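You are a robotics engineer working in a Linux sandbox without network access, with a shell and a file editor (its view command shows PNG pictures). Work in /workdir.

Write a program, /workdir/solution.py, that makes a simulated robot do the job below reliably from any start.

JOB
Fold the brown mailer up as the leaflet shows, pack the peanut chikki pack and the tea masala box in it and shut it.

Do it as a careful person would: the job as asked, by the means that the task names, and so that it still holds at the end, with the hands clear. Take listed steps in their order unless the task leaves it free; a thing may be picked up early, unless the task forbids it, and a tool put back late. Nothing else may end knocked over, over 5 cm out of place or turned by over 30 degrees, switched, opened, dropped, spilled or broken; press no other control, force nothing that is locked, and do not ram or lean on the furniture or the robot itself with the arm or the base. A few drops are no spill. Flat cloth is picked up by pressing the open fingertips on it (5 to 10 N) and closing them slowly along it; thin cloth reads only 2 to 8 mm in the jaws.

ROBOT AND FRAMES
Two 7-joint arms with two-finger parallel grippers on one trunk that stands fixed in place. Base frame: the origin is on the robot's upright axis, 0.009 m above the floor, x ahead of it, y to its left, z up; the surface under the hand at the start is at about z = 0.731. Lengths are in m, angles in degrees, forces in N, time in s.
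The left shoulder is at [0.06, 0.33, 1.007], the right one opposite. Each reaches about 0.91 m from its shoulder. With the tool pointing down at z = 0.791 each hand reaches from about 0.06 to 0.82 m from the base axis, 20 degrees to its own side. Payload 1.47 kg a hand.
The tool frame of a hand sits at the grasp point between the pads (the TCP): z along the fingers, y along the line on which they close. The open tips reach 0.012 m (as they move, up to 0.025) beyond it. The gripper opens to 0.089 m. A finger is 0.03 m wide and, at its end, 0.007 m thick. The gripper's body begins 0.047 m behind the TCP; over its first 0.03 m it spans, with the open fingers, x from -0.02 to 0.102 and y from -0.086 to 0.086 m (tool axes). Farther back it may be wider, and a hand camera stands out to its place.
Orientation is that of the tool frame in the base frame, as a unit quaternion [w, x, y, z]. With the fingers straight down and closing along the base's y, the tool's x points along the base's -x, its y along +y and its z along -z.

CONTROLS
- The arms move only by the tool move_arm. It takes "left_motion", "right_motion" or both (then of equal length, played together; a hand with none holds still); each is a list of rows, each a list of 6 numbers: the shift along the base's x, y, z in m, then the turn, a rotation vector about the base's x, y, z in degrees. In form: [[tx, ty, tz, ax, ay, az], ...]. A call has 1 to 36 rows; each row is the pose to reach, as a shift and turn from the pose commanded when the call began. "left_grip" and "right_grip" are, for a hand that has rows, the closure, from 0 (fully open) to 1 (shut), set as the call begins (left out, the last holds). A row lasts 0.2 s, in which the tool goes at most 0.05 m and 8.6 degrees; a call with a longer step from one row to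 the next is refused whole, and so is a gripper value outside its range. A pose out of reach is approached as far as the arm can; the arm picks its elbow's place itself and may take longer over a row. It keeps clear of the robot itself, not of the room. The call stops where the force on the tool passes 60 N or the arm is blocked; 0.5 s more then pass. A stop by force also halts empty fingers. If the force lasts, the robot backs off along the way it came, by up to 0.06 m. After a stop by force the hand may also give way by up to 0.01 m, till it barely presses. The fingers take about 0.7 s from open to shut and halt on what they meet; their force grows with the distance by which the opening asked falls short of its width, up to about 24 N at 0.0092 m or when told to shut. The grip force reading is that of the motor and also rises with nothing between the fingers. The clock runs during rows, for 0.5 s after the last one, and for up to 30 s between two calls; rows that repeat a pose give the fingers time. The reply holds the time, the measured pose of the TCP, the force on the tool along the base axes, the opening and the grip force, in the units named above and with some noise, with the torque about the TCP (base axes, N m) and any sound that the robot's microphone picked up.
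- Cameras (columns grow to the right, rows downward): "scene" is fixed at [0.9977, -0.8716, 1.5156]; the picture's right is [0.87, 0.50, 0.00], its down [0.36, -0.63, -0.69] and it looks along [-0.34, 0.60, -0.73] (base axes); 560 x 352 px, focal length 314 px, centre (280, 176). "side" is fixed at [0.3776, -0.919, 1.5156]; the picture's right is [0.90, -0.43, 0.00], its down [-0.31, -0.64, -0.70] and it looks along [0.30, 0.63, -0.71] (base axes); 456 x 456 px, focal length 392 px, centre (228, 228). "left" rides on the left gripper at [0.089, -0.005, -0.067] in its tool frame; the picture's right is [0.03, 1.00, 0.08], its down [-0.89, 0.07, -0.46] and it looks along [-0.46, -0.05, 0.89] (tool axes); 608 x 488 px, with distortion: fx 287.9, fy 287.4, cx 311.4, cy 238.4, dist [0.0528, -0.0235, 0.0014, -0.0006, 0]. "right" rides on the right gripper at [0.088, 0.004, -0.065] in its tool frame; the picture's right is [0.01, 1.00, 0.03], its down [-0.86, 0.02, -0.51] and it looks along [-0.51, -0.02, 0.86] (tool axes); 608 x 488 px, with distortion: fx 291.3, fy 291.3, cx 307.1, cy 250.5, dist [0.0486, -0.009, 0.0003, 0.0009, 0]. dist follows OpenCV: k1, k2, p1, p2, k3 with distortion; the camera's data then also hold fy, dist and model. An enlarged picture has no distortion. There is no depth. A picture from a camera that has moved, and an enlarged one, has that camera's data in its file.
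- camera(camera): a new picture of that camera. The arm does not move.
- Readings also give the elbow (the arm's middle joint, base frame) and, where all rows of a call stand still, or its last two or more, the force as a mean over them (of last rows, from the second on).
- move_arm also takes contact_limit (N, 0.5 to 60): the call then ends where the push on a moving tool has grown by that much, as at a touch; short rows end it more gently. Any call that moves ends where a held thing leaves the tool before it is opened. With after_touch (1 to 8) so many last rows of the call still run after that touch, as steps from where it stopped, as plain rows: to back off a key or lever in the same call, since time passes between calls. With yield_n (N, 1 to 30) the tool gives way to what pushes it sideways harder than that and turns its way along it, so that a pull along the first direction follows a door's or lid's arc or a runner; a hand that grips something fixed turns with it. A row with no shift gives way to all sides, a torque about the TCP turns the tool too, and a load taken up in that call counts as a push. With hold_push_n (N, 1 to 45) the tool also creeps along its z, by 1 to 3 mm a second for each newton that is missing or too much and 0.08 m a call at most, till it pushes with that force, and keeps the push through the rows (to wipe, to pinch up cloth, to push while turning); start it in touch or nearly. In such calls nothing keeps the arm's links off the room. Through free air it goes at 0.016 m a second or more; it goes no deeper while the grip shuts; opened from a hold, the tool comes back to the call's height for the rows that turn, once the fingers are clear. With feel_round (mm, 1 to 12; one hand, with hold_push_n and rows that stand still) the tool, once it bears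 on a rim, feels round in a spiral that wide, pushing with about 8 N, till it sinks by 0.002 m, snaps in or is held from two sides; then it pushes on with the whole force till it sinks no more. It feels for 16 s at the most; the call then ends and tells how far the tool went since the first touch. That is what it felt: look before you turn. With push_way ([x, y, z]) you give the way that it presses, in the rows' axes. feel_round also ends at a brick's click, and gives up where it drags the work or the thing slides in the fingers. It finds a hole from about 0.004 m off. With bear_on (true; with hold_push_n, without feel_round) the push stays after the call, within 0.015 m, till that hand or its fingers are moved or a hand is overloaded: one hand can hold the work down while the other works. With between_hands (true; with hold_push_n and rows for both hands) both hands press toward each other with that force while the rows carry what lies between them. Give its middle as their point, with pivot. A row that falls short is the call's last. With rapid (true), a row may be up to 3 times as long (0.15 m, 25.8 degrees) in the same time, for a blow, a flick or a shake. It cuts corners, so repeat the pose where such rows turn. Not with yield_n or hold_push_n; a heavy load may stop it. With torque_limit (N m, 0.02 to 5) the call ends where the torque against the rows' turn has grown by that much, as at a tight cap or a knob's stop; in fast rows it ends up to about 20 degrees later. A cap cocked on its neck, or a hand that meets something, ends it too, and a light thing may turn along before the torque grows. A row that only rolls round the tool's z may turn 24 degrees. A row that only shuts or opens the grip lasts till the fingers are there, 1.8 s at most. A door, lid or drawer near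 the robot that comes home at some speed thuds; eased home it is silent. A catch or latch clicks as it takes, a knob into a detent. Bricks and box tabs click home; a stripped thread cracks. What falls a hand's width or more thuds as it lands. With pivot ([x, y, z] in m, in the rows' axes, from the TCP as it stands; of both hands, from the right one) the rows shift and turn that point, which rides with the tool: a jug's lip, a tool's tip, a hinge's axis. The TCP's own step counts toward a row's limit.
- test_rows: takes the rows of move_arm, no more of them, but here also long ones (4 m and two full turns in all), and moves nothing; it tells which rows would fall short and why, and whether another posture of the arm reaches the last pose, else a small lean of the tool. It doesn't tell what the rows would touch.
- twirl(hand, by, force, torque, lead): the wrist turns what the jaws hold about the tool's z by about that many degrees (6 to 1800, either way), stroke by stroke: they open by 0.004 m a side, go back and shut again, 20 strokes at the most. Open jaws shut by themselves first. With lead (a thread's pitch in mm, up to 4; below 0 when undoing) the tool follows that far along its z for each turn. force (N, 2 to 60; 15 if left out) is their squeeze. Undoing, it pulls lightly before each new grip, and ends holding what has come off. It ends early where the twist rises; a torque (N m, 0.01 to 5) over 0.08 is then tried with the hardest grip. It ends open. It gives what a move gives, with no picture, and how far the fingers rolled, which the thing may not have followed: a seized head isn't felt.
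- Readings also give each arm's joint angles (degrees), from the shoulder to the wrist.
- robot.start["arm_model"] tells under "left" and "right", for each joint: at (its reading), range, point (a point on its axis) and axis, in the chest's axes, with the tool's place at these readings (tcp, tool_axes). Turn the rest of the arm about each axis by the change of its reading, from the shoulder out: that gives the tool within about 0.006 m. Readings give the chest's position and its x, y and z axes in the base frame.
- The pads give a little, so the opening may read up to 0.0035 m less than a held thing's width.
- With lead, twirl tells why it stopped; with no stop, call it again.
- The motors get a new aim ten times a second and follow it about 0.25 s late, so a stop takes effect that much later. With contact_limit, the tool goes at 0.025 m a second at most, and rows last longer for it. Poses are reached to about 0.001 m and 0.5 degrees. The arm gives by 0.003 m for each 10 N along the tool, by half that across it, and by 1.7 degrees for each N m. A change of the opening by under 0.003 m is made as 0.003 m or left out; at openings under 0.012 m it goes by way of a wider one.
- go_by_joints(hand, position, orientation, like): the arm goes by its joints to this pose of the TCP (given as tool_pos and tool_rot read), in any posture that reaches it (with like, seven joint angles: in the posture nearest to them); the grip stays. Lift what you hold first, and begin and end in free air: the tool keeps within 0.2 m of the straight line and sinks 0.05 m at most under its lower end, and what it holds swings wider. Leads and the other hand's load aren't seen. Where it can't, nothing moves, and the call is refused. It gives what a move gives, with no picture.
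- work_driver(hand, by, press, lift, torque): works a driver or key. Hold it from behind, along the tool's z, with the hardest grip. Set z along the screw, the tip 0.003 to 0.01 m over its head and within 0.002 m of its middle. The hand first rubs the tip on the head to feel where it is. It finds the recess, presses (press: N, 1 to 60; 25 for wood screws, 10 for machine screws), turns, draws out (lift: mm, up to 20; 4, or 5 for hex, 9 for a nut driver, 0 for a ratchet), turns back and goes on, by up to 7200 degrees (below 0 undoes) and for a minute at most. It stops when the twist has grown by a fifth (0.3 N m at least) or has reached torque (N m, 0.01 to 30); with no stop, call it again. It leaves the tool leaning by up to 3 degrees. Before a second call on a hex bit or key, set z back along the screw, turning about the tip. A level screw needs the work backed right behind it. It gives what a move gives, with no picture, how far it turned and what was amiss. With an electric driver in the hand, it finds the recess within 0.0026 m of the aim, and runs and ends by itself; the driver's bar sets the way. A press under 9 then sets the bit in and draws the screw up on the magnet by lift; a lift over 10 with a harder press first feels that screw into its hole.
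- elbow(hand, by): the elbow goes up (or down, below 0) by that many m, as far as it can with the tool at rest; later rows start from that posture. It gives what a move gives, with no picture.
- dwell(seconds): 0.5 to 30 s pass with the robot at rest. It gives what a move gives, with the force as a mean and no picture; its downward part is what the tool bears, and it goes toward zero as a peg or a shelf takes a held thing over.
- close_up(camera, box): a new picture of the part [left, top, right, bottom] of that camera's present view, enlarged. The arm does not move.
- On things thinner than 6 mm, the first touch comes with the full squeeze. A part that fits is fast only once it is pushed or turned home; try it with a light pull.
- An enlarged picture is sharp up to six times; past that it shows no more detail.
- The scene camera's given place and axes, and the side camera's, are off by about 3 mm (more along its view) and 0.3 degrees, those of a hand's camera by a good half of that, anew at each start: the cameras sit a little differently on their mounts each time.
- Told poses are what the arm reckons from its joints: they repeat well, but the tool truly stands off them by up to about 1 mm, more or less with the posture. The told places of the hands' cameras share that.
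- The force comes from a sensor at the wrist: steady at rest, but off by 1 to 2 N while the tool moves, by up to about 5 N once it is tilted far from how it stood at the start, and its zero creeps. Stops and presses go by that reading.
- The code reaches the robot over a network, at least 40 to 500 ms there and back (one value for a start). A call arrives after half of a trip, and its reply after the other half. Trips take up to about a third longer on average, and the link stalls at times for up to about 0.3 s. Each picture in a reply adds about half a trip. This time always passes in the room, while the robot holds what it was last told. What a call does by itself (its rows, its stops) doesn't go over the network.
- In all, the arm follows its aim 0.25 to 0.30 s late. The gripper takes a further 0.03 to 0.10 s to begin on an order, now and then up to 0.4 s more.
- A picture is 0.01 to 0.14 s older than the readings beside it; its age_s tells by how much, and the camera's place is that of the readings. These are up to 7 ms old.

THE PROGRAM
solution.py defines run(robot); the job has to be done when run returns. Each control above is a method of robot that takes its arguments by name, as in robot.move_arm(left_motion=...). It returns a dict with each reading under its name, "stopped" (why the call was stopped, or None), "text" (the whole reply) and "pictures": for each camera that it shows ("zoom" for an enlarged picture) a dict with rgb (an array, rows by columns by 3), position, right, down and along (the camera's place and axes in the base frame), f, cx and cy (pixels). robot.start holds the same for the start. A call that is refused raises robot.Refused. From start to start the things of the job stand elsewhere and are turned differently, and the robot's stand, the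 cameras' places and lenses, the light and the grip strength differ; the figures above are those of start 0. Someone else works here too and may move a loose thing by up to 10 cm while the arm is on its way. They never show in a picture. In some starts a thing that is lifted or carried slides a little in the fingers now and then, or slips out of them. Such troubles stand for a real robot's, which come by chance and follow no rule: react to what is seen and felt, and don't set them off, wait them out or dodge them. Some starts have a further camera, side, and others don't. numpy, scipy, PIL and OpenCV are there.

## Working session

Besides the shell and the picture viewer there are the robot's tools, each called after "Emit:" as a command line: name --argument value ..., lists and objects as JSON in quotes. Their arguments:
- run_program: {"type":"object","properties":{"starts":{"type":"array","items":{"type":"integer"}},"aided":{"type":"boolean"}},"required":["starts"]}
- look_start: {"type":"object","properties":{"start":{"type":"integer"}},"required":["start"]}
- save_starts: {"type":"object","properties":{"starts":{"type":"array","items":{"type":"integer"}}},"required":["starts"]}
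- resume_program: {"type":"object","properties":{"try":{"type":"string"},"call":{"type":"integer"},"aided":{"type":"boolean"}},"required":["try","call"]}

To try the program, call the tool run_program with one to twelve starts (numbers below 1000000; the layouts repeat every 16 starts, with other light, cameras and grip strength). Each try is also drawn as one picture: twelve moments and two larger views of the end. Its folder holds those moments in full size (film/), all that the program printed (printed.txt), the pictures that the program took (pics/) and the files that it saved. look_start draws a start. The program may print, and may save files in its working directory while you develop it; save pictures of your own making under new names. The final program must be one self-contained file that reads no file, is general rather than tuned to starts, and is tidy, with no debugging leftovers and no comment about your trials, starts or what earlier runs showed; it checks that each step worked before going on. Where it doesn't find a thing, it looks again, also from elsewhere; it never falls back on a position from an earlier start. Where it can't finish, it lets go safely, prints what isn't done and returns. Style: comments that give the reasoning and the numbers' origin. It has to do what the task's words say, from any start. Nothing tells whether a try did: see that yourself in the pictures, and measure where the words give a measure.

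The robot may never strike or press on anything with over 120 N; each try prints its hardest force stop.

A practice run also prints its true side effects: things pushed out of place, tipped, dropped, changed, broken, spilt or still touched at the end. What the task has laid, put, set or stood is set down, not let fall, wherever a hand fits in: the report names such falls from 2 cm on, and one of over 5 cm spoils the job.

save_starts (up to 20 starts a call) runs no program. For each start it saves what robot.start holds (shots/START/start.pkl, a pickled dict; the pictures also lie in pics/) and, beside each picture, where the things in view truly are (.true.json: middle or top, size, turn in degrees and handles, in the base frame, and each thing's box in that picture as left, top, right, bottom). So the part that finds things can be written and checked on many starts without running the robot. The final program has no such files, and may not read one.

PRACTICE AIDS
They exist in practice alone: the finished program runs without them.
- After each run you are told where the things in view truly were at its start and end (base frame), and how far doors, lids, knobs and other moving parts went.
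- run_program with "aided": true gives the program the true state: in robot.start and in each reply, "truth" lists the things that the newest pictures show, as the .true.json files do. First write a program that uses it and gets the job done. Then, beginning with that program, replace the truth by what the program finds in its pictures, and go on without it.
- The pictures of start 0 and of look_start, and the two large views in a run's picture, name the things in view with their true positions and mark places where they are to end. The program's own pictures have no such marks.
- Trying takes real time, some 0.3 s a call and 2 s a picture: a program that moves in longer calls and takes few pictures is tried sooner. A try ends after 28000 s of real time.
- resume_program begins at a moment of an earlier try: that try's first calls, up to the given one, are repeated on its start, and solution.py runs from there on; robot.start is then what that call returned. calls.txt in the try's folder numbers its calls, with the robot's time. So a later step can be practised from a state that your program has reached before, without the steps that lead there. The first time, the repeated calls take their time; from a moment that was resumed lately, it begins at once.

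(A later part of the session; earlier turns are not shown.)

```bash
cd /workdir; cat dev/p3_job.py
```

```text
# ---------------------------------------------------------------- trying and checking

def persist(hand, action, *arguments, tries=3):
    """Do the action; after a failure get the hands clear and begin it again."""
    for _ in range(tries - 1):
        try:
            return action(*arguments)
        except (Failed, hand.robot.Refused) as trouble:
            print(f'Trying again: {trouble}.')
            let_go(hand)
    return action(*arguments)


def fold(hand, stroke, rest, within, loose=()):
    """Do a stroke till the mailer shows that it worked. `rest` holds the angles to which its creases spring back;
    the first has to be met `within` so many degrees. `loose` packs may have come into the way of a failed one."""
    mailer, rest = hand.mailer, {hand.own(name): float(angle) for name, angle in rest.items()}
    crease_name = next(iter(rest))
    for _ in range(4):
        trouble = None
        try:
            stroke(hand)
        except (Failed, hand.robot.Refused) as failure:
            trouble = failure
            let_go(hand)
        mailer.folds.update(rest)
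        see_mailer(hand, rest)
        if not trouble and abs(mailer.folds[crease_name] - rest[crease_name]) < within:
            return
        print(f'Trying the {crease_name} again: {trouble or "it is not folded as it should be"}.')
        for pack in loose:
            clear_away(hand, pack)
    raise Failed(f'the {crease_name} could not be folded')


# ---------------------------------------------------------------- holding the mailer

def check_hold(hand, pose):
    """The free hand sees that the mailer was not moved while this one went to `pose`."""
    if not hand.other.busy:
        see_mailer(hand.other)
    if np.linalg.norm(hand.position - pose[0]) > 18:
        raise Failed('the mailer is not held at the right place')


@contextmanager
def pressing(hand, spot, grip, height=CARD, opening=0):
    """The hand presses the mailer onto the table at `spot`, with one fingertip if it is open. Folding pushes
    with up to 10 N, so card that slides at 0.3 needs 38 N; the arm must not give by over 21 mm for it."""
    way_in = [tip_on((*spot, height + w), grip, opening, [1] if opening else [-1, 1]) for w in (97, 3)]
    hand.enter(way_in, grip=opening, staying=True)
    if not (hand.bear(3 * W, within=12) and hand.bear(min(38, 21 / hand.give()[2, 2]) * W, within=6)):
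        raise Failed('the mailer could not be held down')
    check_hold(hand, way_in[1])
    yield
    hand.let_up()
    hand.leave(*way_in[::-1])


def on_the_ears(walls, part):
    """Pose and opening with a fingertip on each ear's cut corner, the walls so much of the way to upright."""
    lean = np.maximum(walls - 55, 7) + part * (88 - walls)  # of the 64 mm from a wall's crease to that corner
    u, w = (-1, 1) * (54 - 64 * sin(lean)), 64 * cos(lean) - 1.5
    opening = np.hypot(u[1] - u[0], w[1] - w[0]) - 6
    slope = np.degrees(np.arctan2(w[1] - w[0], u[1] - u[0]))
    return tips_at((u.mean(), 84, w.mean()), tool(90, slope), opening), opening


@contextmanager
def holding_ears(hand):
    """Front and back wall spring back to 60 degrees, where their ears stand too high for the side wall. The other
    hand presses this side's ears down, which draws both walls upright, and this hand pinches the ears there."""
    helper, walls = hand.other, np.array([hand.mailer.folds['front wall'], hand.mailer.folds['back wall']])
    pose, opening = on_the_ears(walls, 0)
    above = [moved(pose, (-50, 0, 90)), moved(pose, (0, 0, 15))]
    helper.enter(above, grip=opening)
    for part in np.linspace(0, 1, 6):
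        pose, opening = on_the_ears(walls, part)
        helper.go(pose, grip=opening, step=6)
    pinch = tips_at((8, 89.5, 31), tool(0, 35), CARD)
    way_in = [moved(pinch, (-60, 0, 110)), moved(pinch, (-15, 0, 55)), pinch]
    hand.enter(way_in, grip=24, staying=True)
    hand.pinch(pinch)
    helper.leave(moved(pose, (-3, 0, 30)), above[0])
    hand.bear(30 * W, within=6)
    hand.mailer.folds.update({'front wall': 85.0, 'back wall': 85.0})
    see_mailer(helper, ('front wall', 'back wall'))
    if min(hand.mailer.folds['front wall'], hand.mailer.folds['back wall']) < 76:
        raise Failed('the walls did not come upright')
    yield
    hand.let_up()
    hand.go(hand.aim, grip=24)
    hand.leave(*way_in[::-1])


@contextmanager
def holding_box(hand):
    """The hand pinches the front wall, so that the light box neither turns nor tips while its lid is worked on."""
    pinch = tips_at((-54.5, 36, 48), tool(90, 0, 47), CARD)
    way_in = [moved(pinch, (-25, 80, 90)), moved(pinch, (0, 35, 35)), pinch]
    hand.enter(way_in, grip=24, staying=True)
    hand.pinch(pinch)
    hand.bear(12 * W, within=6)
    check_hold(hand, pinch)
    yield
    hand.let_up()
    hand.go(hand.aim, grip=18)
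    hand.leave(*way_in[::-1])


# ---------------------------------------------------------------- the walls
# Each stroke is a list of key angles. The leans that go with them keep the knuckles, the camera and the forearm
# off the table, the standing panels and the other hand.

def crease(hand, poses, **options):
    """Bend a crease past its goal and hold it there: the card takes some seconds to set."""
    hand.go(*poses, **options)
    hand.robot.dwell(seconds=4)


def prise(hand, panel, edge, camera, then, push=6.0, roll=0.0):
    """Bend up a flap that lies too flat for a finger to get under: a pad squeezes against its free `edge` and lifts
    it by friction to 55 degrees, from where it springs back to 20. The crease resists with 0.28 of the `push`."""
    out, opening = heading(camera + 90), 75.0
    if hand.mailer.folds[hand.own(panel)] > 14:
        hand.enter([moved(then[0], 30 * out + 50 * W), moved(then[0], 15 * W)], then, grip=60)
        return

    def edge_at(angle):
        shift, axes = panel_place(panel, {panel: angle})
        return shift + axes @ (*edge, 0.0), axes

    grip = turn(heading(camera), -5.5) @ turn(out, -roll) @ tool(camera)  # the idle finger stays over the card
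    beside = tip_on((*edge, 0.0) + 7 * out, grip, opening, [-1])
    hand.enter([moved(beside, w * W) for w in (70, 35, 2)], then, grip=opening)
    down = 3 * W * hand.bear(3 * W, within=3)  # the tip has to be right on the table to meet a 3 mm edge
    hand.shift(-3 * out, step=3, settle=2)
    if not hand.bear(push * out + down, within=8):
        raise Failed(f'the edge of the {hand.own(panel)} was not felt')
    give = hand.give()
    offset = hand.aim[0] + give @ hand.force - edge_at(0)[0]
    arc = []
    for angle in (2, *range(5, 56, 5)):
        point, axes = edge_at(angle)
        arc.append((point + offset - push * give @ axes @ (out - 0.28 * min(1, angle / 10) * W), grip))
    hand.go(*arc, settle=2)
    if np.linalg.norm(hand.force) < 1.2:
        raise Failed(f'the {hand.own(panel)} slipped off the pad')
    hand.shift(35 * out, grip=60, step=15)


def squaring(mailer):
    """The shift and turn toward where both arms reach the blank alike; well within 5 cm and 30 degrees."""
    if mailer.squared:
        return np.zeros(3), 0.0
    shift = (MIDDLE - mailer.origin) * (1, 1, 0)
    return shift * 18 / max(np.linalg.norm(shift), 18), -np.clip(0.8 * mailer.yaw, -19, 19)


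def square_up(hand):
    """Draw the blank round by the wing in the jaws."""
    mailer, (position, rotation) = hand.mailer, hand.aim
    shift, twist = squaring(mailer)
    turns = [(part * shift @ hand.axes, turn(W, part * hand.side * twist)) for part in np.linspace(0, 1, 12)]
    hand.go(*[(along + round_ @ position, round_ @ rotation) for along, round_ in turns])
    mailer.origin, mailer.yaw, mailer.squared = mailer.origin + shift, mailer.yaw + twist, True


def raise_back_wall(hand):
    """The lid is the back wall's lever: lift it by a wing, then carry it over by the flap, between open fingers.
    The flat ears stop a wall at 135 degrees."""
    def by_the_wing(*walls):
        return [pinching('left lid wing', (176, 106), {'back wall': wall, 'left lid wing': 45}, tool(0, 0, 90))
                for wall in between(*walls)]

    def by_the_flap(wall, v=77):
        shift, axes = panel_place('tuck flap', {'back wall': wall})
        grip = tool(15 - 0.7 * wall, 28 - 0.14 * wall, 52)
        return put(shift + axes @ (232, v, -CARD / 2), grip, (-15.5, -40, tip_z(80) - 24))

    wall = hand.mailer.folds['back wall']
    first, lift = max(wall - 8, 12), by_the_wing(0, 55, 22)
    way_in = [by_the_flap(first, 150), by_the_flap(first)]
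    over = [by_the_flap(angle) for angle in between(first, 133)]
    if wall < 10:
        under = [tip_on((176, v, 2), lift[0][1], 60, [-1]) for v in (140, 116)]
        with pressing(hand.other, (145, 55), tool(0, 30, 10)):
            prise(hand, 'left lid wing', (188, 136), 0, under + lift + over, roll=10)
            hand.go(moved(under[0], (0, 10, 15)), *under, step=15)
            hand.pinch(lift[0], step=5)
        square_up(hand)
    with pressing(hand.other, (-38, 55), tool(90, 38, 18)):
        if hand.busy:
            hand.go(*lift, settle=2)
            hand.go(hand.aim, moved(hand.aim, (0, 45, 0)), *way_in, grip=80)
        else:
            hand.enter(way_in, over, grip=80)
        crease(hand, over)
        hand.leave(*[by_the_flap(angle) for angle in between(133, 55)], by_the_flap(55, 160))


def flatten_wing(hand):
    """Bend the wing flat again, or it would stand in the side wall's way."""
    def at(wall, wing, v=112):
        folds = {'back wall': wall, 'left lid wing': wing}
        return pinching('left lid wing', (178, v), folds, turn(W, -30) @ tool(0, 0, 90))

    way_in = [moved(at(66, 24, 175), 40 * W), at(66, 24, 160), at(66, 24)]
    bend = [at(*folds) for folds in between((66, 24), (100, 24), (100, -22))]
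    way_out = [at(78, 0), at(78, 0, 160), moved(at(78, 15, 180), 40 * W)]
    with pressing(hand.other, (-38, 55), tool(90, 38, 18)):
        hand.enter(way_in, bend + way_out, grip=60)
        hand.pinch(bend[0])
        crease(hand, bend)
        hand.go(at(100, 0), at(89, 0), way_out[0])
        hand.go(way_out[0], grip=50)
        hand.leave(*way_out)


def raise_front_wall(hand):
    """Prise the wall up, slip a finger under it and push it over."""
    wall = hand.mailer.folds['front wall']
    under = [tip_on((u, 32, w), tool(90, front), 60, [-1])
             for u, w, front in ((-128, 40, 8), (-122, 2, 25), (-106, 2, 25)) if wall < 42]
    path = under + [behind('front wall', (-104, 32), {'front wall': angle}, tool(90, front, out), 60, [-1])
                    for angle, front, out in between((22, 25, 0), (60, 15, 12), (135, 6, 15)) if angle > min(wall - 30, 45)]
    with pressing(hand.other, (22, -20), tool(90, 8, 40)):  # in line with the squeeze, so that the blank cannot turn
        prise(hand, 'front wall', (-117, 32), 90, path, push=10)
        hand.go(*path[:2], step=15)
    with pressing(hand.other, (27, 35), tool(115, 0, 12)):  # out of the wall's way
        crease(hand, path[2:], step=15)
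        hand.leave(*path[:-13:-1], moved(path[-12], (-30, 0, 20)), moved(path[-12], (-40, 0, 80)))


def sweep(hand, path, approach):
    """Push a small flap round along `path`, let it spring back against the fingers, and leave the way they came."""
    hand.enter([moved(path[0], approach), path[0]], path)
    crease(hand, path, step=15)
    hand.leave(*path[:-13:-1], moved(path[-12], (0, 25, 0)), moved(path[-12], approach))


def fold_back_ear(hand):
    """The ear lies under the leaning lid: hook its end with the fingers' edge, then push it with their tips."""
    wall = hand.mailer.folds['back wall']

    def grip(round_, lean):
        return turn(V, 90 - wall) @ turn(W, round_) @ tool(0, out=lean)

    def hooked(ear, v):
        shift, axes = panel_place('left back ear', {'back wall': wall, 'left back ear': ear})
        return put(shift + axes @ (96, v, 0), grip(52, 55), (-15.5, 0, tip_z(0) - 20))

    path = [hooked(ear, v) for ear, v in between((-10, 155), (-10, 139), (45, 137))]
    path += [behind('left back ear', (79, v), {'back wall': wall, 'left back ear': ear}, grip(round_, lean))
             for ear, v, round_, lean in between((55, 122, 52, 52), (95, 120, 60, 40), (160, 127, 80, 45))]
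    with pressing(hand.other, (0, 50), tool(90, 3, 12)):
        sweep(hand, path, (-35, 55, 70))


def fold_front_ear(hand):
    wall = hand.mailer.folds['front wall']
    path = [behind('left front ear', (-79, 126), {'front wall': wall, 'left front ear': ear},
                   tool(0, 90 - wall + front, 22)) for ear, front in between((-20, 3), (90, 0), (163, -10))]
    with pressing(hand.other, (0, 50), tool(90, 3, 12)):
        sweep(hand, path, (-35, 30, 70))


def raise_outer_wall(hand):
    """Raise the side wall from under its free end, and begin the two creases along its top."""
    def stroke(*keys):
        return [behind('left inner wall', (0, 163.3 + along),
                       {'left outer wall': outer, 'left wall top': top, 'left inner wall': inner},
                       tool(0, front, out), 40, [-1])
                for outer, top, inner, along, front, out in between(*keys) if outer > wall - 20]

    wall = hand.mailer.folds[hand.own('left outer wall')]
    under = [tip_on((0, v, w), tool(0, 27, 42), 60, [-1]) for v, w in ((240, 17), (230, 2), (212, 2)) if wall < 25]
    lift = stroke((5, 15, 23, 42, 27, 42), (25, 15, 25, 37, 25, 45), (88, 15, 25, 38, 25, 45), (96, 60, 35, 45, 25, 35))
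    back = stroke((96, 60, 35, 45, 25, 35), (35, 20, 15, 45, 25, 45))
    with pressing(hand.other, (0, 50), tool(90, 3, 12)):
        prise(hand, 'left wall top', (0, 223.5), 0, under + lift)
        hand.go(*under, step=15)
        crease(hand, lift, grip=40, step=18)
        hand.leave(*back, moved(back[-1], (0, 60, 50)))


def roll_in(hand):
    """Astride the side wall, one finger stands the outer wall up while the other rolls the inner one over the ears.
    Shutting the jaws draws its tabs over their slots, and a push on the ridge with the palm clicks them home."""
    def astride(opening, out, w, gap=-2.0):
        return put((1, 94.5 + gap, w), tool(0, 35, out), (-13, -opening / 2, tip_z(opening)))

    roll = [astride(50, *key) for key in between((52, 43, 20), (52, 41, 5), (44, 21, 5), (40, 21, -2), (27, 21, -2))]
    shut = astride(10, 0, 16, 0)
    hand.enter([moved(roll[0], (0, v, 5)) for v in (110, 80)], [*roll, shut], grip=50)
    clicks = hand.clicks
    hand.go(*roll[:3], step=12)
    hand.go(*roll[3:], step=5)
    # The hand comes upright as the jaws close, so that the outer tip does not slide down the wall and buckle it.
    for opening, out, w in between((46, 19, 21), (42, 10, 21), (32, -4, 18), (26, -3, 13), (21, -2, 12), every=9):
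        hand.go(astride(opening, out, w), grip=opening, step=6)
    for _ in range(15):  # the tabs rub over the base, so the jaws only creep shut on the three layers
        hand.go(shut, grip=0, settle=15)
        if hand.opening < 3 * CARD + 2:
            break
    else:
        raise Failed('the inner wall did not come down')
    if hand.bear(15 * W, within=8):  # the pads' friction seats the tabs, so that they stay when the jaws ease
        hand.bear(26 * W, within=8)
    hand.let_up()
    hand.go(hand.aim, grip=10, settle=5)
    for force in range(8, 49, 5):  # no harder than it takes
        if hand.clicks < clicks + 2:
            hand.bear(force * W, within=12)
    hand.let_up()
    hand.go(hand.aim, grip=24, settle=2)
    hand.leave(shut, moved(shut, (-20, 0, 80)))
    if hand.clicks == 0:
        raise Failed('the tabs did not click')


def lock_first_wall(hand):
    with holding_ears(hand.other):
        roll_in(hand)


def lock_second_wall(hand):
    with pressing(hand.other, (0, 50), tool(90, 3, 12)):
        roll_in(hand)


# ---------------------------------------------------------------- the packs

def slide(hand, pack, spot):
    """Draw the pack to `spot` with the fingertips on its top: the pads grip better than table or card."""
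    place = hand.local(pack.origin)
    top, way = tip_on(place + pack.size[2] * W, tool(-150, 16)), (spot - place) * (1, 1, 0)
    hand.enter([moved(top, (-40, 0, 130)), moved(top, 60 * W), moved(top, 15 * W)], [moved(top, way)])
    hand.shift(-25 * W, step=2, touch=2)
    if not hand.bear(6 * W, within=6):
        raise Failed(f'the {pack.name} was not felt')
    hand.shift(way, step=8, settle=2)
    hand.let_up()
    hand.leave(moved(hand.aim, 60 * W), moved(hand.aim, (-40, 0, 130)))
    pack.origin = pack.origin + hand.axes @ way


def footprint(hand, pack):
    """Points along the pack's long sides, from its middle."""
    return grid(np.linspace(-0.5, 0.5, 5), (-0.5, 0.5), 0) * pack.size @ turn(W, pack.yaw).T @ hand.axes


def in_the_way(hand, points):
    """Whether any of the points lies where the blank, or a hand lower than a pack, will come:
    round the blank, outside the wing, and where the hand leans out to get under the side wall."""
    shift, twist = squaring(hand.mailer)
    for part in (0, 0.5, 1):
        u, v, _ = ((points - part * shift @ hand.axes) @ turn(W, part * hand.side * twist)).T
        for u0, u1, v1 in ((-135, 290, 215), (-70, 70, 245), (145, 285, 250), (-65, 45, 330 * part)):
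            if np.any((u0 < u) & (u < u1) & (v < v1)):
                return True
    return False


def work_on(hand, pack, next_move, *arguments):
    """Look at the pack and make the next move with it, till there is none left to make."""
    for _ in range(8):
        see_pack(hand, pack)
        hand = hand_beside(hand, pack.origin)
        try:
            if not next_move(hand, pack, *arguments):
                return
        except (Failed, hand.robot.Refused) as trouble:
            print(f'Trying the {pack.name} again: {trouble}.')
            let_go(hand)
        see_mailer(hand)
    raise Failed(f'the {pack.name} could not be brought to its place')


def move_aside(hand, pack):
    """Slide the pack to the nearest free spot that is no nearer the table's front edge than the mailer is."""
    place, rim = hand.local(pack.origin), footprint(hand, pack)
    if not in_the_way(hand, place + rim):
        return False
    spots = [spot for spot in grid(np.arange(-200, 300, 10), np.arange(200, 420, 10), 0)
             if (hand.axes @ spot)[0] > 0 and not in_the_way(hand, spot + 1.3 * rim)]
    slide(hand, pack, min(spots, key=lambda spot: np.linalg.norm(spot - place) + np.linalg.norm(spot)))
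    return True


def clear_away(hand, pack):
    work_on(hand, pack, move_aside)


def move_in(hand, pack, half):
    """One move toward the pack's spot in the left (1) or right (-1) `half` of the box. Against the back wall and
    35 mm off the middle, it leaves room for the other pack, and for the flap and wings, which nearly reach the floor."""
    place, length = hand.local(pack.origin), np.ptp(footprint(hand, pack)[:, 0])
    across, beside = 35 * half * hand.side, np.array([0, 285, 20])
    if abs(place[0]) < 54 and abs(place[1]) < 93:
        if place[0] - length / 2 > min(-46, 49 - length) and abs(place[1] - across) < 12:
            return False
        slide(hand, pack, np.array([52.5 - length / 2, across, 0]))
        return True

    def holding(point, rotation):
        """The pose with the middle of the pack's underside at `point`, turned by `rotation` from along u.
        The hand leans toward its camera, so that in the box both stay clear of the lid."""
        return tips_at(point + rotation @ (2, 0, 6), rotation @ tool(180, 15), pack.size[1])

    # The camera goes over the pack's inward end, away from other things, unless the box is there.
    end = (hand.side * pack.yaw + 160) % 180 - 160 - hand.side * hand.mailer.yaw
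    camera = place + 115 * heading(end)
    if camera[1] < 150 and -80 < camera[0] < 90 and end < -35:
        end += 180
    u, tilt = 52 - pack.size[0] / 2, turn(U, 9 * np.sign(across))  # the tilt lifts the far knuckle over the side wall
    grasp = holding(place, turn(W, end + 180))
    way_in = [moved(grasp, w * W) for w in (150, pack.size[2] + 15, 0)]
    low = [moved(grasp, (0, v, 20)) for v in (0, max(beside[1] - place[1], 0))]
    low += [holding(beside, turn(W, angle)) for angle in between(end + 180, 0)]
    over = [holding(point, tilt) for point in ((u - 25, 170, 25), (u - 25, 150, 85), (u - 12, across, 85), (u, across, 76))]
    down = holding((u + 1, across, CARD + pack.size[1] / 2 * sin(9) + 0.5), tilt)
    if place[1] < 195 or not hand.reaches(way_in[1:]):  # no room for the open jaws, or too far for the arm
        slide(hand, pack, beside)
        return True

    hand.enter(way_in, [*low, *over, down], grip=pack.size[1] + 30)
    hand.go(grasp, grip=pack.size[1] - 5, settle=3)
    hand.carrying = hand.opening > pack.size[1] - 4.3
    if not hand.carrying:
        raise Failed('nothing was between the fingers')
    hand.go(*low, *over)
    hand.go(moved(down, 12 * W), moved(down, 2 * U), touch=4)
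    if hand.position[2] > down[0][2] + 14:  # caught on the rim: lay it on the table and take it anew
        hand.go(*over[::-1], low[-1])
        hand.shift(-22 * W, touch=4)
    hand.carrying = False
    pack.origin = np.r_[hand.measured()[0][:2], pack.origin[2]]
    hand.go(hand.aim, grip=hand.opening + 7, settle=2)
    hand.leave(moved(hand.aim, -90 * hand.aim[1][:, 2]), moved(hand.aim, (-60, 30, 150)))
    return True


# ---------------------------------------------------------------- the lid

def fold_flap(hand):
    """Pinch the flap from the side and turn it about its crease. It is left springing outward, at about 64 degrees:
    its push against the front wall is what keeps the lid shut."""
    def at(flap, spot=(252, 63)):
        return pinching('tuck flap', spot, {'back wall': 89, 'tuck flap': flap}, tool(180, 0, 90))

    first = hand.mailer.folds['tuck flap']
    bend = [at(flap) for flap in between(first, 112)]
    with holding_box(hand.other):
        # Coming and going by the flap's free edge keeps the level wrist away from tall things beside the work.
        hand.enter([moved(at(first, (320, 105)), 30 * W), at(first, (285, 85)), bend[0]], bend, grip=70)
        hand.pinch(bend[0])
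        crease(hand, bend)
        hand.go(*[at(flap) for flap in between(112, 64)])
        hand.go(hand.aim, grip=30)
        hand.leave(at(64, (262, 88)), moved(at(64, (290, 98)), 70 * W))


def fold_wing(hand):
    """Push the wing round from behind. Where the mailer's side faces away from the robot, the hand comes
    that much more from the front, to stay within the arm's reach."""
    askew = max(-hand.side * hand.mailer.yaw, 0)
    keys = (85, -3, -15 - askew / 2, 0), (90, 3, 30, 0), (89, 0, 90, 20), (86, -4, 148, 52)
    path = [behind('left lid wing', (163, 124), {'back wall': wall, 'lid': lid, 'left lid wing': wing},
                   turn(W, max(round_, askew)) @ tool(90, 0, 62)) for wall, lid, wing, round_ in between(*keys)]
    with holding_box(hand.other):
        sweep(hand, path, (0, 35, 65))


def shut_lid(hand):
    """With one fingertip on the lid and one on the flap, bring the lid down with the flap bent in past the
    front wall's rim. Once the flap is in, one finger presses the lid home."""
    def astride(lid, flap, front, out, opening=38):
        folds, grip = {'back wall': 88, 'lid': lid, 'tuck flap': flap}, tool(90, front, out)
        shift, flap_axes = panel_place('tuck flap', folds)
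        normals = np.array([panel_place('lid', folds)[1][:, 2], flap_axes[:, 2], V])
        from_crease = np.linalg.solve(normals, (-CARD / 2, -CARD / 2 + opening * normals[1] @ grip[:, 1], 0))
        return put(shift + flap_axes @ (221, 0, 0) + from_crease, grip, (12, opening / 2, tip_z(opening)))

    def on_lid(lid):
        shift, axes = panel_place('lid', {'back wall': 88, 'lid': lid})
        return put(shift + axes @ (192, 0, -CARD / 2), tool(90, 30), (12, 27, tip_z(54)))

    keys = (0, 100, -3, 25), (35, 108, 16, 12), (55, 118, 28, 3), (67, 116, 36, 0), (73, 104, 36, 0)
    path = [astride(*key) for key in between(*keys, every=4) if key[0] > min(hand.mailer.folds['lid'] - 5, 70)]
    with pressing(hand.other, (0, 88.5), tool(0, 0, 45), RIDGE, 16):  # on the side wall's ridge, beside the lid
        hand.enter([moved(path[0], (0, 60, 50)), moved(path[0], (8, 0, 35))], path, grip=38)
        if hand.go(moved(path[0], 8 * U), *path, touch=16):  # the creases take about 7 N
            raise Failed('the lid caught on the rim')
        hand.go(on_lid(75), grip=54)
        crease(hand, [on_lid(84), on_lid(94)], touch=14)
        hand.leave(moved(hand.aim, (-10, 0, 60)))


# ---------------------------------------------------------------- the job

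def nearer_first(hands):
    """The hands, the one first that has less far to reach to its wing of the lid."""
    return sorted(hands, key=lambda hand: np.linalg.norm(hand.local(hand.arm.shoulder) - (176, 136, 0)))


def fold_up(hands, packs):
    for hand in hands:
        hand.shift((LOOKOUT - hand.aim[0][2]) * W)
    persist(hands[0], survey, hands)
    near, far = nearer_first(hands)
    for pack in packs:
        clear_away(near, pack)
    raised = {'left outer wall': 53, 'left wall top': 35, 'left inner wall': 15}
    locked = {'left outer wall': 89.5, 'left wall top': 91, 'left inner wall': 88, 'front wall': 89, 'back wall': 89}
    for hand, stroke, rest, within in (
            (near, raise_back_wall, {'back wall': 62, 'left lid wing': 27}, 14),
            (near, flatten_wing, {'left lid wing': 2, 'back wall': 70}, 12),
            (near, raise_front_wall, {'front wall': 74}, 14),
            (near, fold_back_ear, {'left back ear': 91, 'back wall': 61}, 16),
            (near, fold_front_ear, {'left front ear': 92, 'front wall': 65}, 16),
            (far, fold_back_ear, {'left back ear': 91}, 16),
            (far, fold_front_ear, {'left front ear': 92}, 16),
            (far, raise_outer_wall, raised, 18),
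            (far, lock_first_wall, locked, 8),
            (near, raise_outer_wall, raised, 18),
            (near, lock_second_wall, locked, 8)):
        fold(hand, stroke, rest, within, packs)


def fill(hands, packs):
    """Each hand reaches over to the far half of the box, where its tilt brings it no nearer the other arm."""
    half = -hand_beside(hands[0], packs[0].origin).side
    for pack, its_half in zip(packs, (half, -half)):
        work_on(hands[0], pack, move_in, its_half)


def shut(hands, packs):
    near, far = nearer_first(hands)
    fold(near, fold_flap, {'tuck flap': 64}, 20)
    fold(near, fold_wing, {'left lid wing': 91}, 14)
    fold(far, fold_wing, {'left lid wing': 91}, 14)
    fold(far, shut_lid, {'lid': 89.5, 'tuck flap': 89}, 7)


def run(robot):
    mailer = Mailer()
    hands = Hand(robot, mailer, 'left'), Hand(robot, mailer, 'right')
    hands[0].other, hands[1].other = hands[::-1]
    packs = Pack('peanut chikki pack', WARM, (1.0, 1.25, 1.5)), Pack('tea masala box', GREEN, (0.1, 0.17))
    stages = [('folding the mailer up', fold_up), ('packing it', fill), ('shutting it', shut)]
    try:
        while stages:
            stages[0][1](hands, packs)
            del stages[0]
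    except (Failed, robot.Refused) as trouble:
        print(f'Stopped, as {trouble}. Not done: {", ".join(what for what, _ in stages)}.')
    finally:
        let_go(hands[0])
```

```bash
cd /workdir; cat dev/shim.py; cat dev/loc.py; cat dev/all.sh dev/g.sh dev/sum.py; nproc; ls dev/old runs | head -80
```

```text
# ================================================================ dev shim
np.set_printoptions(precision=1, suppress=True, linewidth=200)
LOG = open('log.txt', 'w')
def log(*a): print(*a, file=LOG, flush=True)
def short(n): return ''.join(w[0] for w in n.split())
import sys
class Spy:
    def __init__(s, robot):
        s.r = robot; s.Refused = robot.Refused; s.hands = {}; s.verbose = vars(robot).get("verbose", 1); s.start = dict(robot.start)
        if 'left_tool_pos' not in s.start: s.start.update(robot.dwell(seconds=.5))
        s.start.setdefault('arm_model', ARM_MODEL); s.start.setdefault('chest position', [0, 0, 1.007])
    def __getattr__(s, n): return getattr(s.r, n)
def _wrap(name):
    f = getattr(Hand, name)
    def g(self, *a, **k):
        r = f(self, *a, **k); fr = sys._getframe(1); names = []
        while fr and len(names) < 3: names.append(fr.f_code.co_name); fr = fr.f_back
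        txt = [l[:260] for l in self.reply['text'].split('\n') if l and not l.startswith(('time_s', 'left_', 'right_', 'chest', 'left joints', 'right joints', 'stops so far'))]
        hits = ''
        if name == 'swing_to' and (self.dbg[0] < 12 or self.robot.verbose > 1): txt.append('poor reach %.0f %s' % (self.dbg[0], np.round(self.dbg[1])))
        if getattr(self.robot.r, 'local', 0) is True:
            hits = ' '.join('%s-%s:%.0f' % (*kk, v) for kk, v in self.robot.r.hits.items() if v > .2 and (kk[0][0] == self.name[0].upper() or kk[0][2:] not in ('finger', 'pad'))); self.robot.r.hits = {}
        if self.robot.verbose > 1 or txt or (self.robot.verbose and 'bear' not in names and 'let_up' not in names and (hits or names[0] not in ('enter', 'leave'))):
            log('#%d' % self.robot.r._n, name if name != 'go' else '', '<'.join(n for n in names[:2] if n not in ('g', 'shift')), self.name[0], self.position, 'F', self.force, 'o%.1f' % self.opening, txt or '', hits)
        return r
    setattr(Hand, name, g)
_wrap('go'); _wrap('swing_to')
_posture = Hand.posture
def _p(self, *a): self.dbg = _posture(self, *a); return self.dbg
Hand.posture = _p
_bear = Hand.bear
def _b(self, force, within):
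    r = _bear(self, force, within)
    if sys._getframe(1).f_code.co_name in ('roll_in', 'holding_ears', 'slide') or not r: log('#%d' % self.robot.r._n, 'BEAR', sys._getframe(1).f_code.co_name, self.name[0], self.position, force, 'F', self.force, r)
    return r
Hand.bear = _b
_print = print
def print(*a, **k):
    _print(*a, **k)
    if not k: log('  NOTE', *a)
CAMS = {}; DIGITS = 0
def zoom(hand, P, half=110, camera='scene'):
    if getattr(hand.robot.r, 'local', 0) is True: return
    try:
        if camera not in CAMS: CAMS.update(hand.robot.camera(camera=camera)['pictures'])
    except hand.robot.Refused: return
    cam = CAMS[camera]; d = hand.to_base((np.array(P, float), np.eye(3)))[0] / 1000 - cam['position']; w = d @ cam['along']
    c = np.array([cam['cx'] + cam['f'] * (d @ cam['right']) / w, cam['cy'] + cam['f'] * (d @ cam['down']) / w]); H, Wd = cam['rgb'].shape[:2]
    r = half / 1000 * cam['f'] / w; rx = r * Wd / H
    hand.robot.close_up(camera=camera, box=[max(0, int(c[0] - rx)), max(0, int(c[1] - r)), min(Wd, int(c[0] + rx)), min(H, int(c[1] + r))])
def true_state(robot, mailer, cams=('scene',), tag='', take=True, th=(), quiet=False):
    th = dict(th)
    for c in cams:
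        rep = robot.camera(camera=c); CAMS.update(rep['pictures'])
        for t in rep['truth']: th[t['name'].replace('brown mailer ', '')] = t
    folds = dict(mailer.folds); folds.update({n: t['now'] for n, t in th.items() if n in folds})
    a, b = [], []
    for n, t in th.items():
        chain = []; p = PANELS[n][0] if n in folds else 'base'
        while p != 'base': chain.append(p); p = PANELS[p][0]
        if n in folds and ('wall' in n or n in ('lid', 'tuck flap')) and all(c in th for c in chain):
            sh, R = panel_place(n, folds); a.append(sh + R @ (*PANELS[n][1], 0)); b.append(np.array(t['pivot']) * 1000)
    origin, yaw = mailer.origin, mailer.yaw
    if 'brown mailer' in th: t = th['brown mailer']; a.append((0, 0, 1.5)); b.append(np.r_[t['centre'][:2], t['foot_top_z'][0] + .0015] * 1000)
    if len(a) > 1 and np.ptp(np.array(a)[:, :2], axis=0).max() > 50:
        a, b = np.array(a, float), np.array(b); za = a[:, :2] @ [1, 1j]; zb = b[:, :2] @ [1, 1j]
        q = ((zb - zb.mean()) * np.conj(za - za.mean())).sum(); q /= abs(q); o = zb.mean() - q * za.mean()
        origin, yaw = np.array([o.real, o.imag, mailer.origin[2] or (b - a)[:, 2].mean()]), np.degrees(np.angle(q))
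    if not quiet: log('  TRUTH', tag, '#%d' % robot.r._n, ' '.join('%s=%.*f' % (short(n), DIGITS, t['now']) for n, t in sorted(th.items()) if n in folds and abs(t['now']) > 1.5), '|', origin, '%.1f' % yaw)
    if take: mailer.origin, mailer.yaw, mailer.folds = origin, yaw, folds
    return th
import pickle, copy, time
REC = []; LOCAL = False; TRUE = Mailer(); TRUE.origin[2] = 0; THINGS = {}; OVERRIDE = True
_view = View.__init__
def _vi(self, hand, picture, grey=None):
    _view(self, hand, picture, grey)
    keep = lambda h: {k: v for k, v in h.reply.items() if k.startswith(h.name)}
    REC.append(dict(n=hand.robot.r._n, hand=hand.name, picture={k: v for k, v in picture.items() if k != 'rgb'}, zoom=grey is not None, reply={**keep(hand), **keep(hand.other)}, mount=hand.mount.copy(),
                    origin=hand.mailer.origin.copy(), yaw=hand.mailer.yaw, folds=dict(hand.mailer.folds), by=[f.function for f in __import__('inspect').stack(0)[1:6]], truth=hand.robot.last.get('truth')))
    pickle.dump(REC, open('rec.pkl', 'wb'))
View.__init__ = _vi
def _keep(name):
    def f(s, **k): s.last = getattr(s.r, name)(**k); return s.last
    setattr(Spy, name, f)
_keep('camera'); _keep('close_up')
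def _seen(f):
    def g(hand, *a):
        h = hand[0] if f.__name__ == 'survey' else hand; m = h.mailer; err = None; n0 = len(REC)
        if not LOCAL:
            try: f(hand, *a)
            except Failed as e: err = e
        th = {t['name'].replace('brown mailer ', ''): t for x in REC[n0:] for t in x['truth'] or ()} if not LOCAL else {t['name'].replace('brown mailer ', ''): t for t in h.robot.truth()}
        if f.__name__ == 'see_pack':
            p = a[0]; t = th.get(p.name)
            if LOCAL: p.origin, p.yaw, p.size = np.array((*np.array(t['centre'][:2]) * 1000, m.origin[2])), t['yaw'], np.array(t['size']) * 1000; look(hand_beside(h, p.origin), p.origin, -120, 25)
            if not err: log('  PACK', p.name[0], '#%d' % h.robot.r._n, m.axes.T @ (p.origin - m.origin), '%.0f' % ((p.yaw - m.yaw) % 180), p.size, *(['err', p.origin[:2] - np.array(t['centre'][:2]) * 1000, '%.1f' % ((p.yaw - t['yaw'] + 90) % 180 - 90), p.size - np.array(t['size']) * 1000] if t else []))
        else:
            if th: TRUE.folds = dict(m.folds); true_state(h.robot, TRUE, (), th=th, quiet=True)
            if LOCAL:
                m.origin[:], m.yaw = TRUE.origin, TRUE.yaw; m.folds.update({n: x if abs(x) > 1 else 0. for n, x in TRUE.folds.items()})
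                look(h, m.origin + 20 * U, 115, 160)
            d = m.axes.T @ (m.origin - TRUE.origin); bad = {n: m.folds[n] - x for n, x in TRUE.folds.items() if abs(m.folds[n] - x) > 2.5} if th else {}
            log('  SEEN', '#%d' % h.robot.r._n, ' '.join('%s=%.0f%s' % (short(n), x, '(%+.0f)' % bad[n] if n in bad else '') for n, x in sorted(m.folds.items()) if abs(x) > 1.5 or n in bad), '|', m.origin, '%.1f' % m.yaw,
                *(['err', d, '%.1f' % (m.yaw - TRUE.yaw)] if th and not LOCAL else []), err or '', *([hand[0].mount, hand[1].mount] if f.__name__ == 'survey' else []))
        if err: raise err
    return g
survey, see_mailer, see_pack = map(_seen, (survey, see_mailer, see_pack))
_run = run
def run(robot):
    global LOCAL, View
    LOCAL = getattr(robot, 'local', 0) is True and not getattr(robot, 'eyes', 0)
    if LOCAL: View = lambda *a: None
    _run(Spy(robot))
"run solution.py in my local sim: loc.py START [film t0 dt n az el] ; options k=v"
import sys,os; sys.path.insert(0,'/workdir/dev'); sys.path.insert(0,'/workdir'); os.makedirs('/tmp/loc%s'%sys.argv[1],exist_ok=True); os.chdir('/tmp/loc%s'%sys.argv[1])
import sim, solution, traceback
kw={a.split('=')[0]:eval(a.split('=')[1]) for a in sys.argv[2:] if '=' in a}; film=kw.pop('film',None); quiet=kw.pop('q',0); since=kw.pop('since',0)
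v=kw.pop('v',1); sim.Robot.eyes=kw.pop('eyes',0); sim.Robot.trace=kw.pop('trace',None); until=kw.pop('until',9999); sim.Robot.opt=kw.pop('opt',{}); r=sim.Robot(int(sys.argv[1]),**kw); r.verbose=v
if 1:
    mv=r.move_arm
    def move(**k):
        if r._n>=until: raise KeyboardInterrupt
        r.film=[r.d.time+film[2]*.5,film[2],str(r._n+1),*film[3:]] if film and film[0]<=r._n+1<=film[1] else None
        return mv(**k)
    r.move_arm=move
try: solution.run(r)
except KeyboardInterrupt: pass
except Exception: traceback.print_exc(limit=-2)
for l in open('log.txt'):
    if l[0]=='#' and (int(l[1:].split()[0])<since or quiet and not any(x in l for x in ('reach','stopped','.knuckle','.body','.cam','.xbox','.stalk','.wrist','.fore','.upper'))): continue
    print(l.rstrip()[:230])
print('t',r.d.time)
if r.frames: r.frames=r.frames[:20]; r.sheet(4)
import pickle; pickle.dump((r.swept,r.gn,r.th['brown mailer']),open('swept.pkl','wb'))
# all.sh "starts" options... : local sim on several layouts, two at a time
cd /workdir; S=$1; shift
echo $S | tr ' ' '\n' | OMP_NUM_THREADS=1 OPENBLAS_NUM_THREADS=1 xargs -P2 -I{} sh -c "python3 dev/loc.py {} $* > /tmp/out{}.txt 2>&1"
python3 dev/sum.py $S
sed 's/ [lr]\(ow\|iw\|wt\|be\|fe\)=[^ ]*//g; s/<[a-z_<>]*//' | cut -c1-${1:-200}
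"sum.py starts... : problems in the local runs"
import sys,re
for s in sys.argv[1:]:
    out=[]; last=''
    for l in open('/tmp/out%s.txt'%s):
        if "TRUTH" in l or "SEEN" in l: last=re.sub(r' [lr](be|fe|ow|iw)=\S+','',l.strip()[6:]); continue
        if not l.startswith('#'):
            if re.search('Error|Failed|^!',l): out.append(l.strip()[:90])
            continue
        w=l.split(); name=w[0]+' '+(w[2] if w[1]=='swing_to' else w[1]).replace('<run','')
        p=re.findall(r'poor reach -?\d+|out of reach row \d+ by \d+|stopped \w+',l)
        p=[x for x in p if not (x.startswith('poor') and int(x.split()[-1])>=6) and not (x.startswith('out') and 'leave' in name and int(x.split()[-1])<40)]
        p+=[m[0] for m in re.findall(r'([LR]\.(wrist|fore|upper|body|cam|stalk|xbox|knuckle)-[a-z0-9 -]*:(\d+))',l) if int(m[2])>=3 and not re.search(r'body-[lr](wt|fe)',m[0])]
        if p: out.append(name+' '+','.join(p))
    print(s,last); [print('     ',o) for o in out[:6]]
2
dev/old:
exp.py
p1_core.py
p2_eyes.py
p3_job.py
shim.py

runs:
002_start2
003_start2
004_start2
005_start2
006_start2
007_start2
008_start2
009_start2
010_start2
011_start2
012_start2
013_start2
014_start2
015_start2
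016_start2
017_start2
018_start2
019_start2
020_start2
021_start2
022_start2
023_start2
024_start2
025_start2
026_start2
027_start2
028_start1
028_start12
028_start18
028_start3
029_start12
030_start12
031_start12
033_start12
034_start12
035_start14
035_start15
035_start18
035_start5
036_start14
036_start15
036_start18
036_start5
```

```bash
cd /workdir; grep -n "def roll_in" -A48 dev/old/p3_job.py; grep -n "def pick_up" -B3 -A95 dev/old/p3_job.py
```

```text
248-    return place, inward + 180 * (camera[1] < 150 and -80 < camera[0] < 90 and inward < -35)
249-
250-
251:def pick_up(hand, pack, way):
252-    place, end = where_is(hand, pack)
253-    grasp = holding_pack(place, turn(W, end + 180), pack)
254-    hand.enter([moved(grasp, 150 * W), moved(grasp, (pack.size[2] + 4) * W)], [grasp, *way], grip=pack.size[1] + 30)
255-    if not hand.go(grasp, contact_limit=5):
256-        hand.go(grasp, grip=pack.size[1] - 5, settle=3)
257-        SPY('gripped')
258-        hand.carrying = hand.opening > pack.size[1] - 4.3
259-    if not hand.carrying:
260-        hand.go(hand.aim, grip=pack.size[1] + 30)
261-        hand.leave(moved(grasp, 150 * W))
262-    return hand.carrying
263-
264-
265-def let_go(hand, pack):
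266-    hand.carrying = False
267-    hand.go(hand.aim, grip=pack.size[1] + 6, settle=2)
268-    hand.leave(moved(hand.aim, -90 * hand.aim[1][:, 2]), moved(hand.aim, (-60, 30, 150)))
269-
270-
271-def in_the_way(hand, points):
272-    """Whether any of the points lies where the blank, or a hand lower than a pack, will come."""
273-    shift, twist = squaring(hand.mailer)
274-    for part in (0, 0.5, 1):
275-        u, v, _ = ((points - part * hand.axes.T @ shift) @ turn(W, part * hand.side * twist)).T
276-        for u0, u1, v1 in ((-135, 290, 215), (-70, 70, 245), (145, 285, 250), (-65, 45, 330 * part)):
277-            if np.any((u0 < u) & (u < u1) & (v < v1)):
278-                return True
279-    return False
280-
281-
282-def clear_away(hand, pack):
283-    """Move the pack just out of the room that the blank and the hands need on the table."""
284-    for _ in range(5):
285-        hand = see_pack(hand, pack)
286-        place, end = where_is(hand, pack)
287-        rotation = turn(W, end + 180)
288-        rim = cuboid(np.linspace(-0.5, 0.5, 5), (-0.5, 0.5), 0) * pack.size @ rotation.T
289-        if not in_the_way(hand, place + rim):
290-            return hand
291-        spots = [spot for spot in cuboid(np.arange(-200, 300, 10), np.arange(200, 420, 10), 0)
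292-                 if (hand.axes @ spot)[0] > 0 and not in_the_way(hand, spot + 1.3 * rim)]
293-        spot = min(spots, key=lambda spot: np.linalg.norm(spot - place) + np.linalg.norm(spot))
294-        way = [holding_pack(point, rotation, pack) for point in (place + 10 * W, spot + 10 * W, spot + W / 2)]
295-        if pick_up(hand, pack, way):
296-            hand.go(*way, contact_limit=6)
297-            let_go(hand, pack)
298-            pack.origin[:] = hand.mailer.origin + hand.axes @ spot
299-    raise Failed(f'the {pack.name} could not be moved aside')
300-
301-
302-def pack_in(hand, pack, v):
303-    """Lay the pack on the floor of the box at `v`, its end against the back wall."""
304-    for _ in range(5):
305-        see_mailer(hand)
306-        hand = see_pack(hand, pack)
307-        place, end = where_is(hand, pack)
308-        u, across, tilt, beside = 52.5 - pack.size[0] / 2, hand.side * v, turn(U, 9 * np.sign(hand.side * v)), np.array([0, 285, 20])
309-        way = [holding_pack(place + 20 * W, turn(W, end + 180), pack)]
310-        way += [holding_pack(beside, turn(W, angle), pack) for angle, in between([end + 180], [0])]
311-        way += [holding_pack(point, tilt, pack) for point in ((u - 25, 170, 25), (u - 25, 150, 85), (u - 12, across, 85), (u, across, 76))]
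312-        down = holding_pack((u + 1, across, CARD + pack.size[1] / 2 * sin(9) + 0.5), tilt, pack)
313-        if pick_up(hand, pack, [*way, down]):
314-            stopped = hand.go(*way) or hand.go(moved(down, 12 * W), moved(down, 3 * U), contact_limit=4)
315-            SPY('down')
316-            let_go(hand, pack)
317-            return
318-
319-
320-# ---------------------------------------------------------------- the lid
321-
322-@contextmanager
323-def holding_box(hand):
324-    pinch = tips_at((-54.5, 36, 48), tool(90, 0, 47), CARD)
325-    way_in = [moved(pinch, (-25, 80, 90)), moved(pinch, (0, 35, 35)), pinch]
326-    hand.enter(way_in, grip=24, staying=True)
327-    hand.go(pinch, grip=0, settle=2)
328-    hand.bear(12 * W, within=6)
329-    yield
330-    hand.let_up()
331-    hand.go(hand.aim, grip=18)
332-    hand.leave(*way_in[::-1])
333-
334-
335-def fold_flap(hand):
336-    def at(flap, v=63):
337-        return pinching('tuck flap', (252, v), {'back wall': 89, 'tuck flap': flap}, tool(180, 0, 90), 0)
338-    way_in = [moved(at(0, 150), 10 * W), at(0)]
339-    bend = [at(flap) for flap, in between([0], [112])]
340-    hand.enter(way_in, bend, grip=70)
341-    hand.go(bend[0], grip=0, settle=2)
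342-    crease(hand, bend)
343-    hand.go(*bend[:7:-1])
344-    hand.go(hand.aim, grip=30)
345-    hand.leave(moved(hand.aim, (0, 90, 0)))
346-
```

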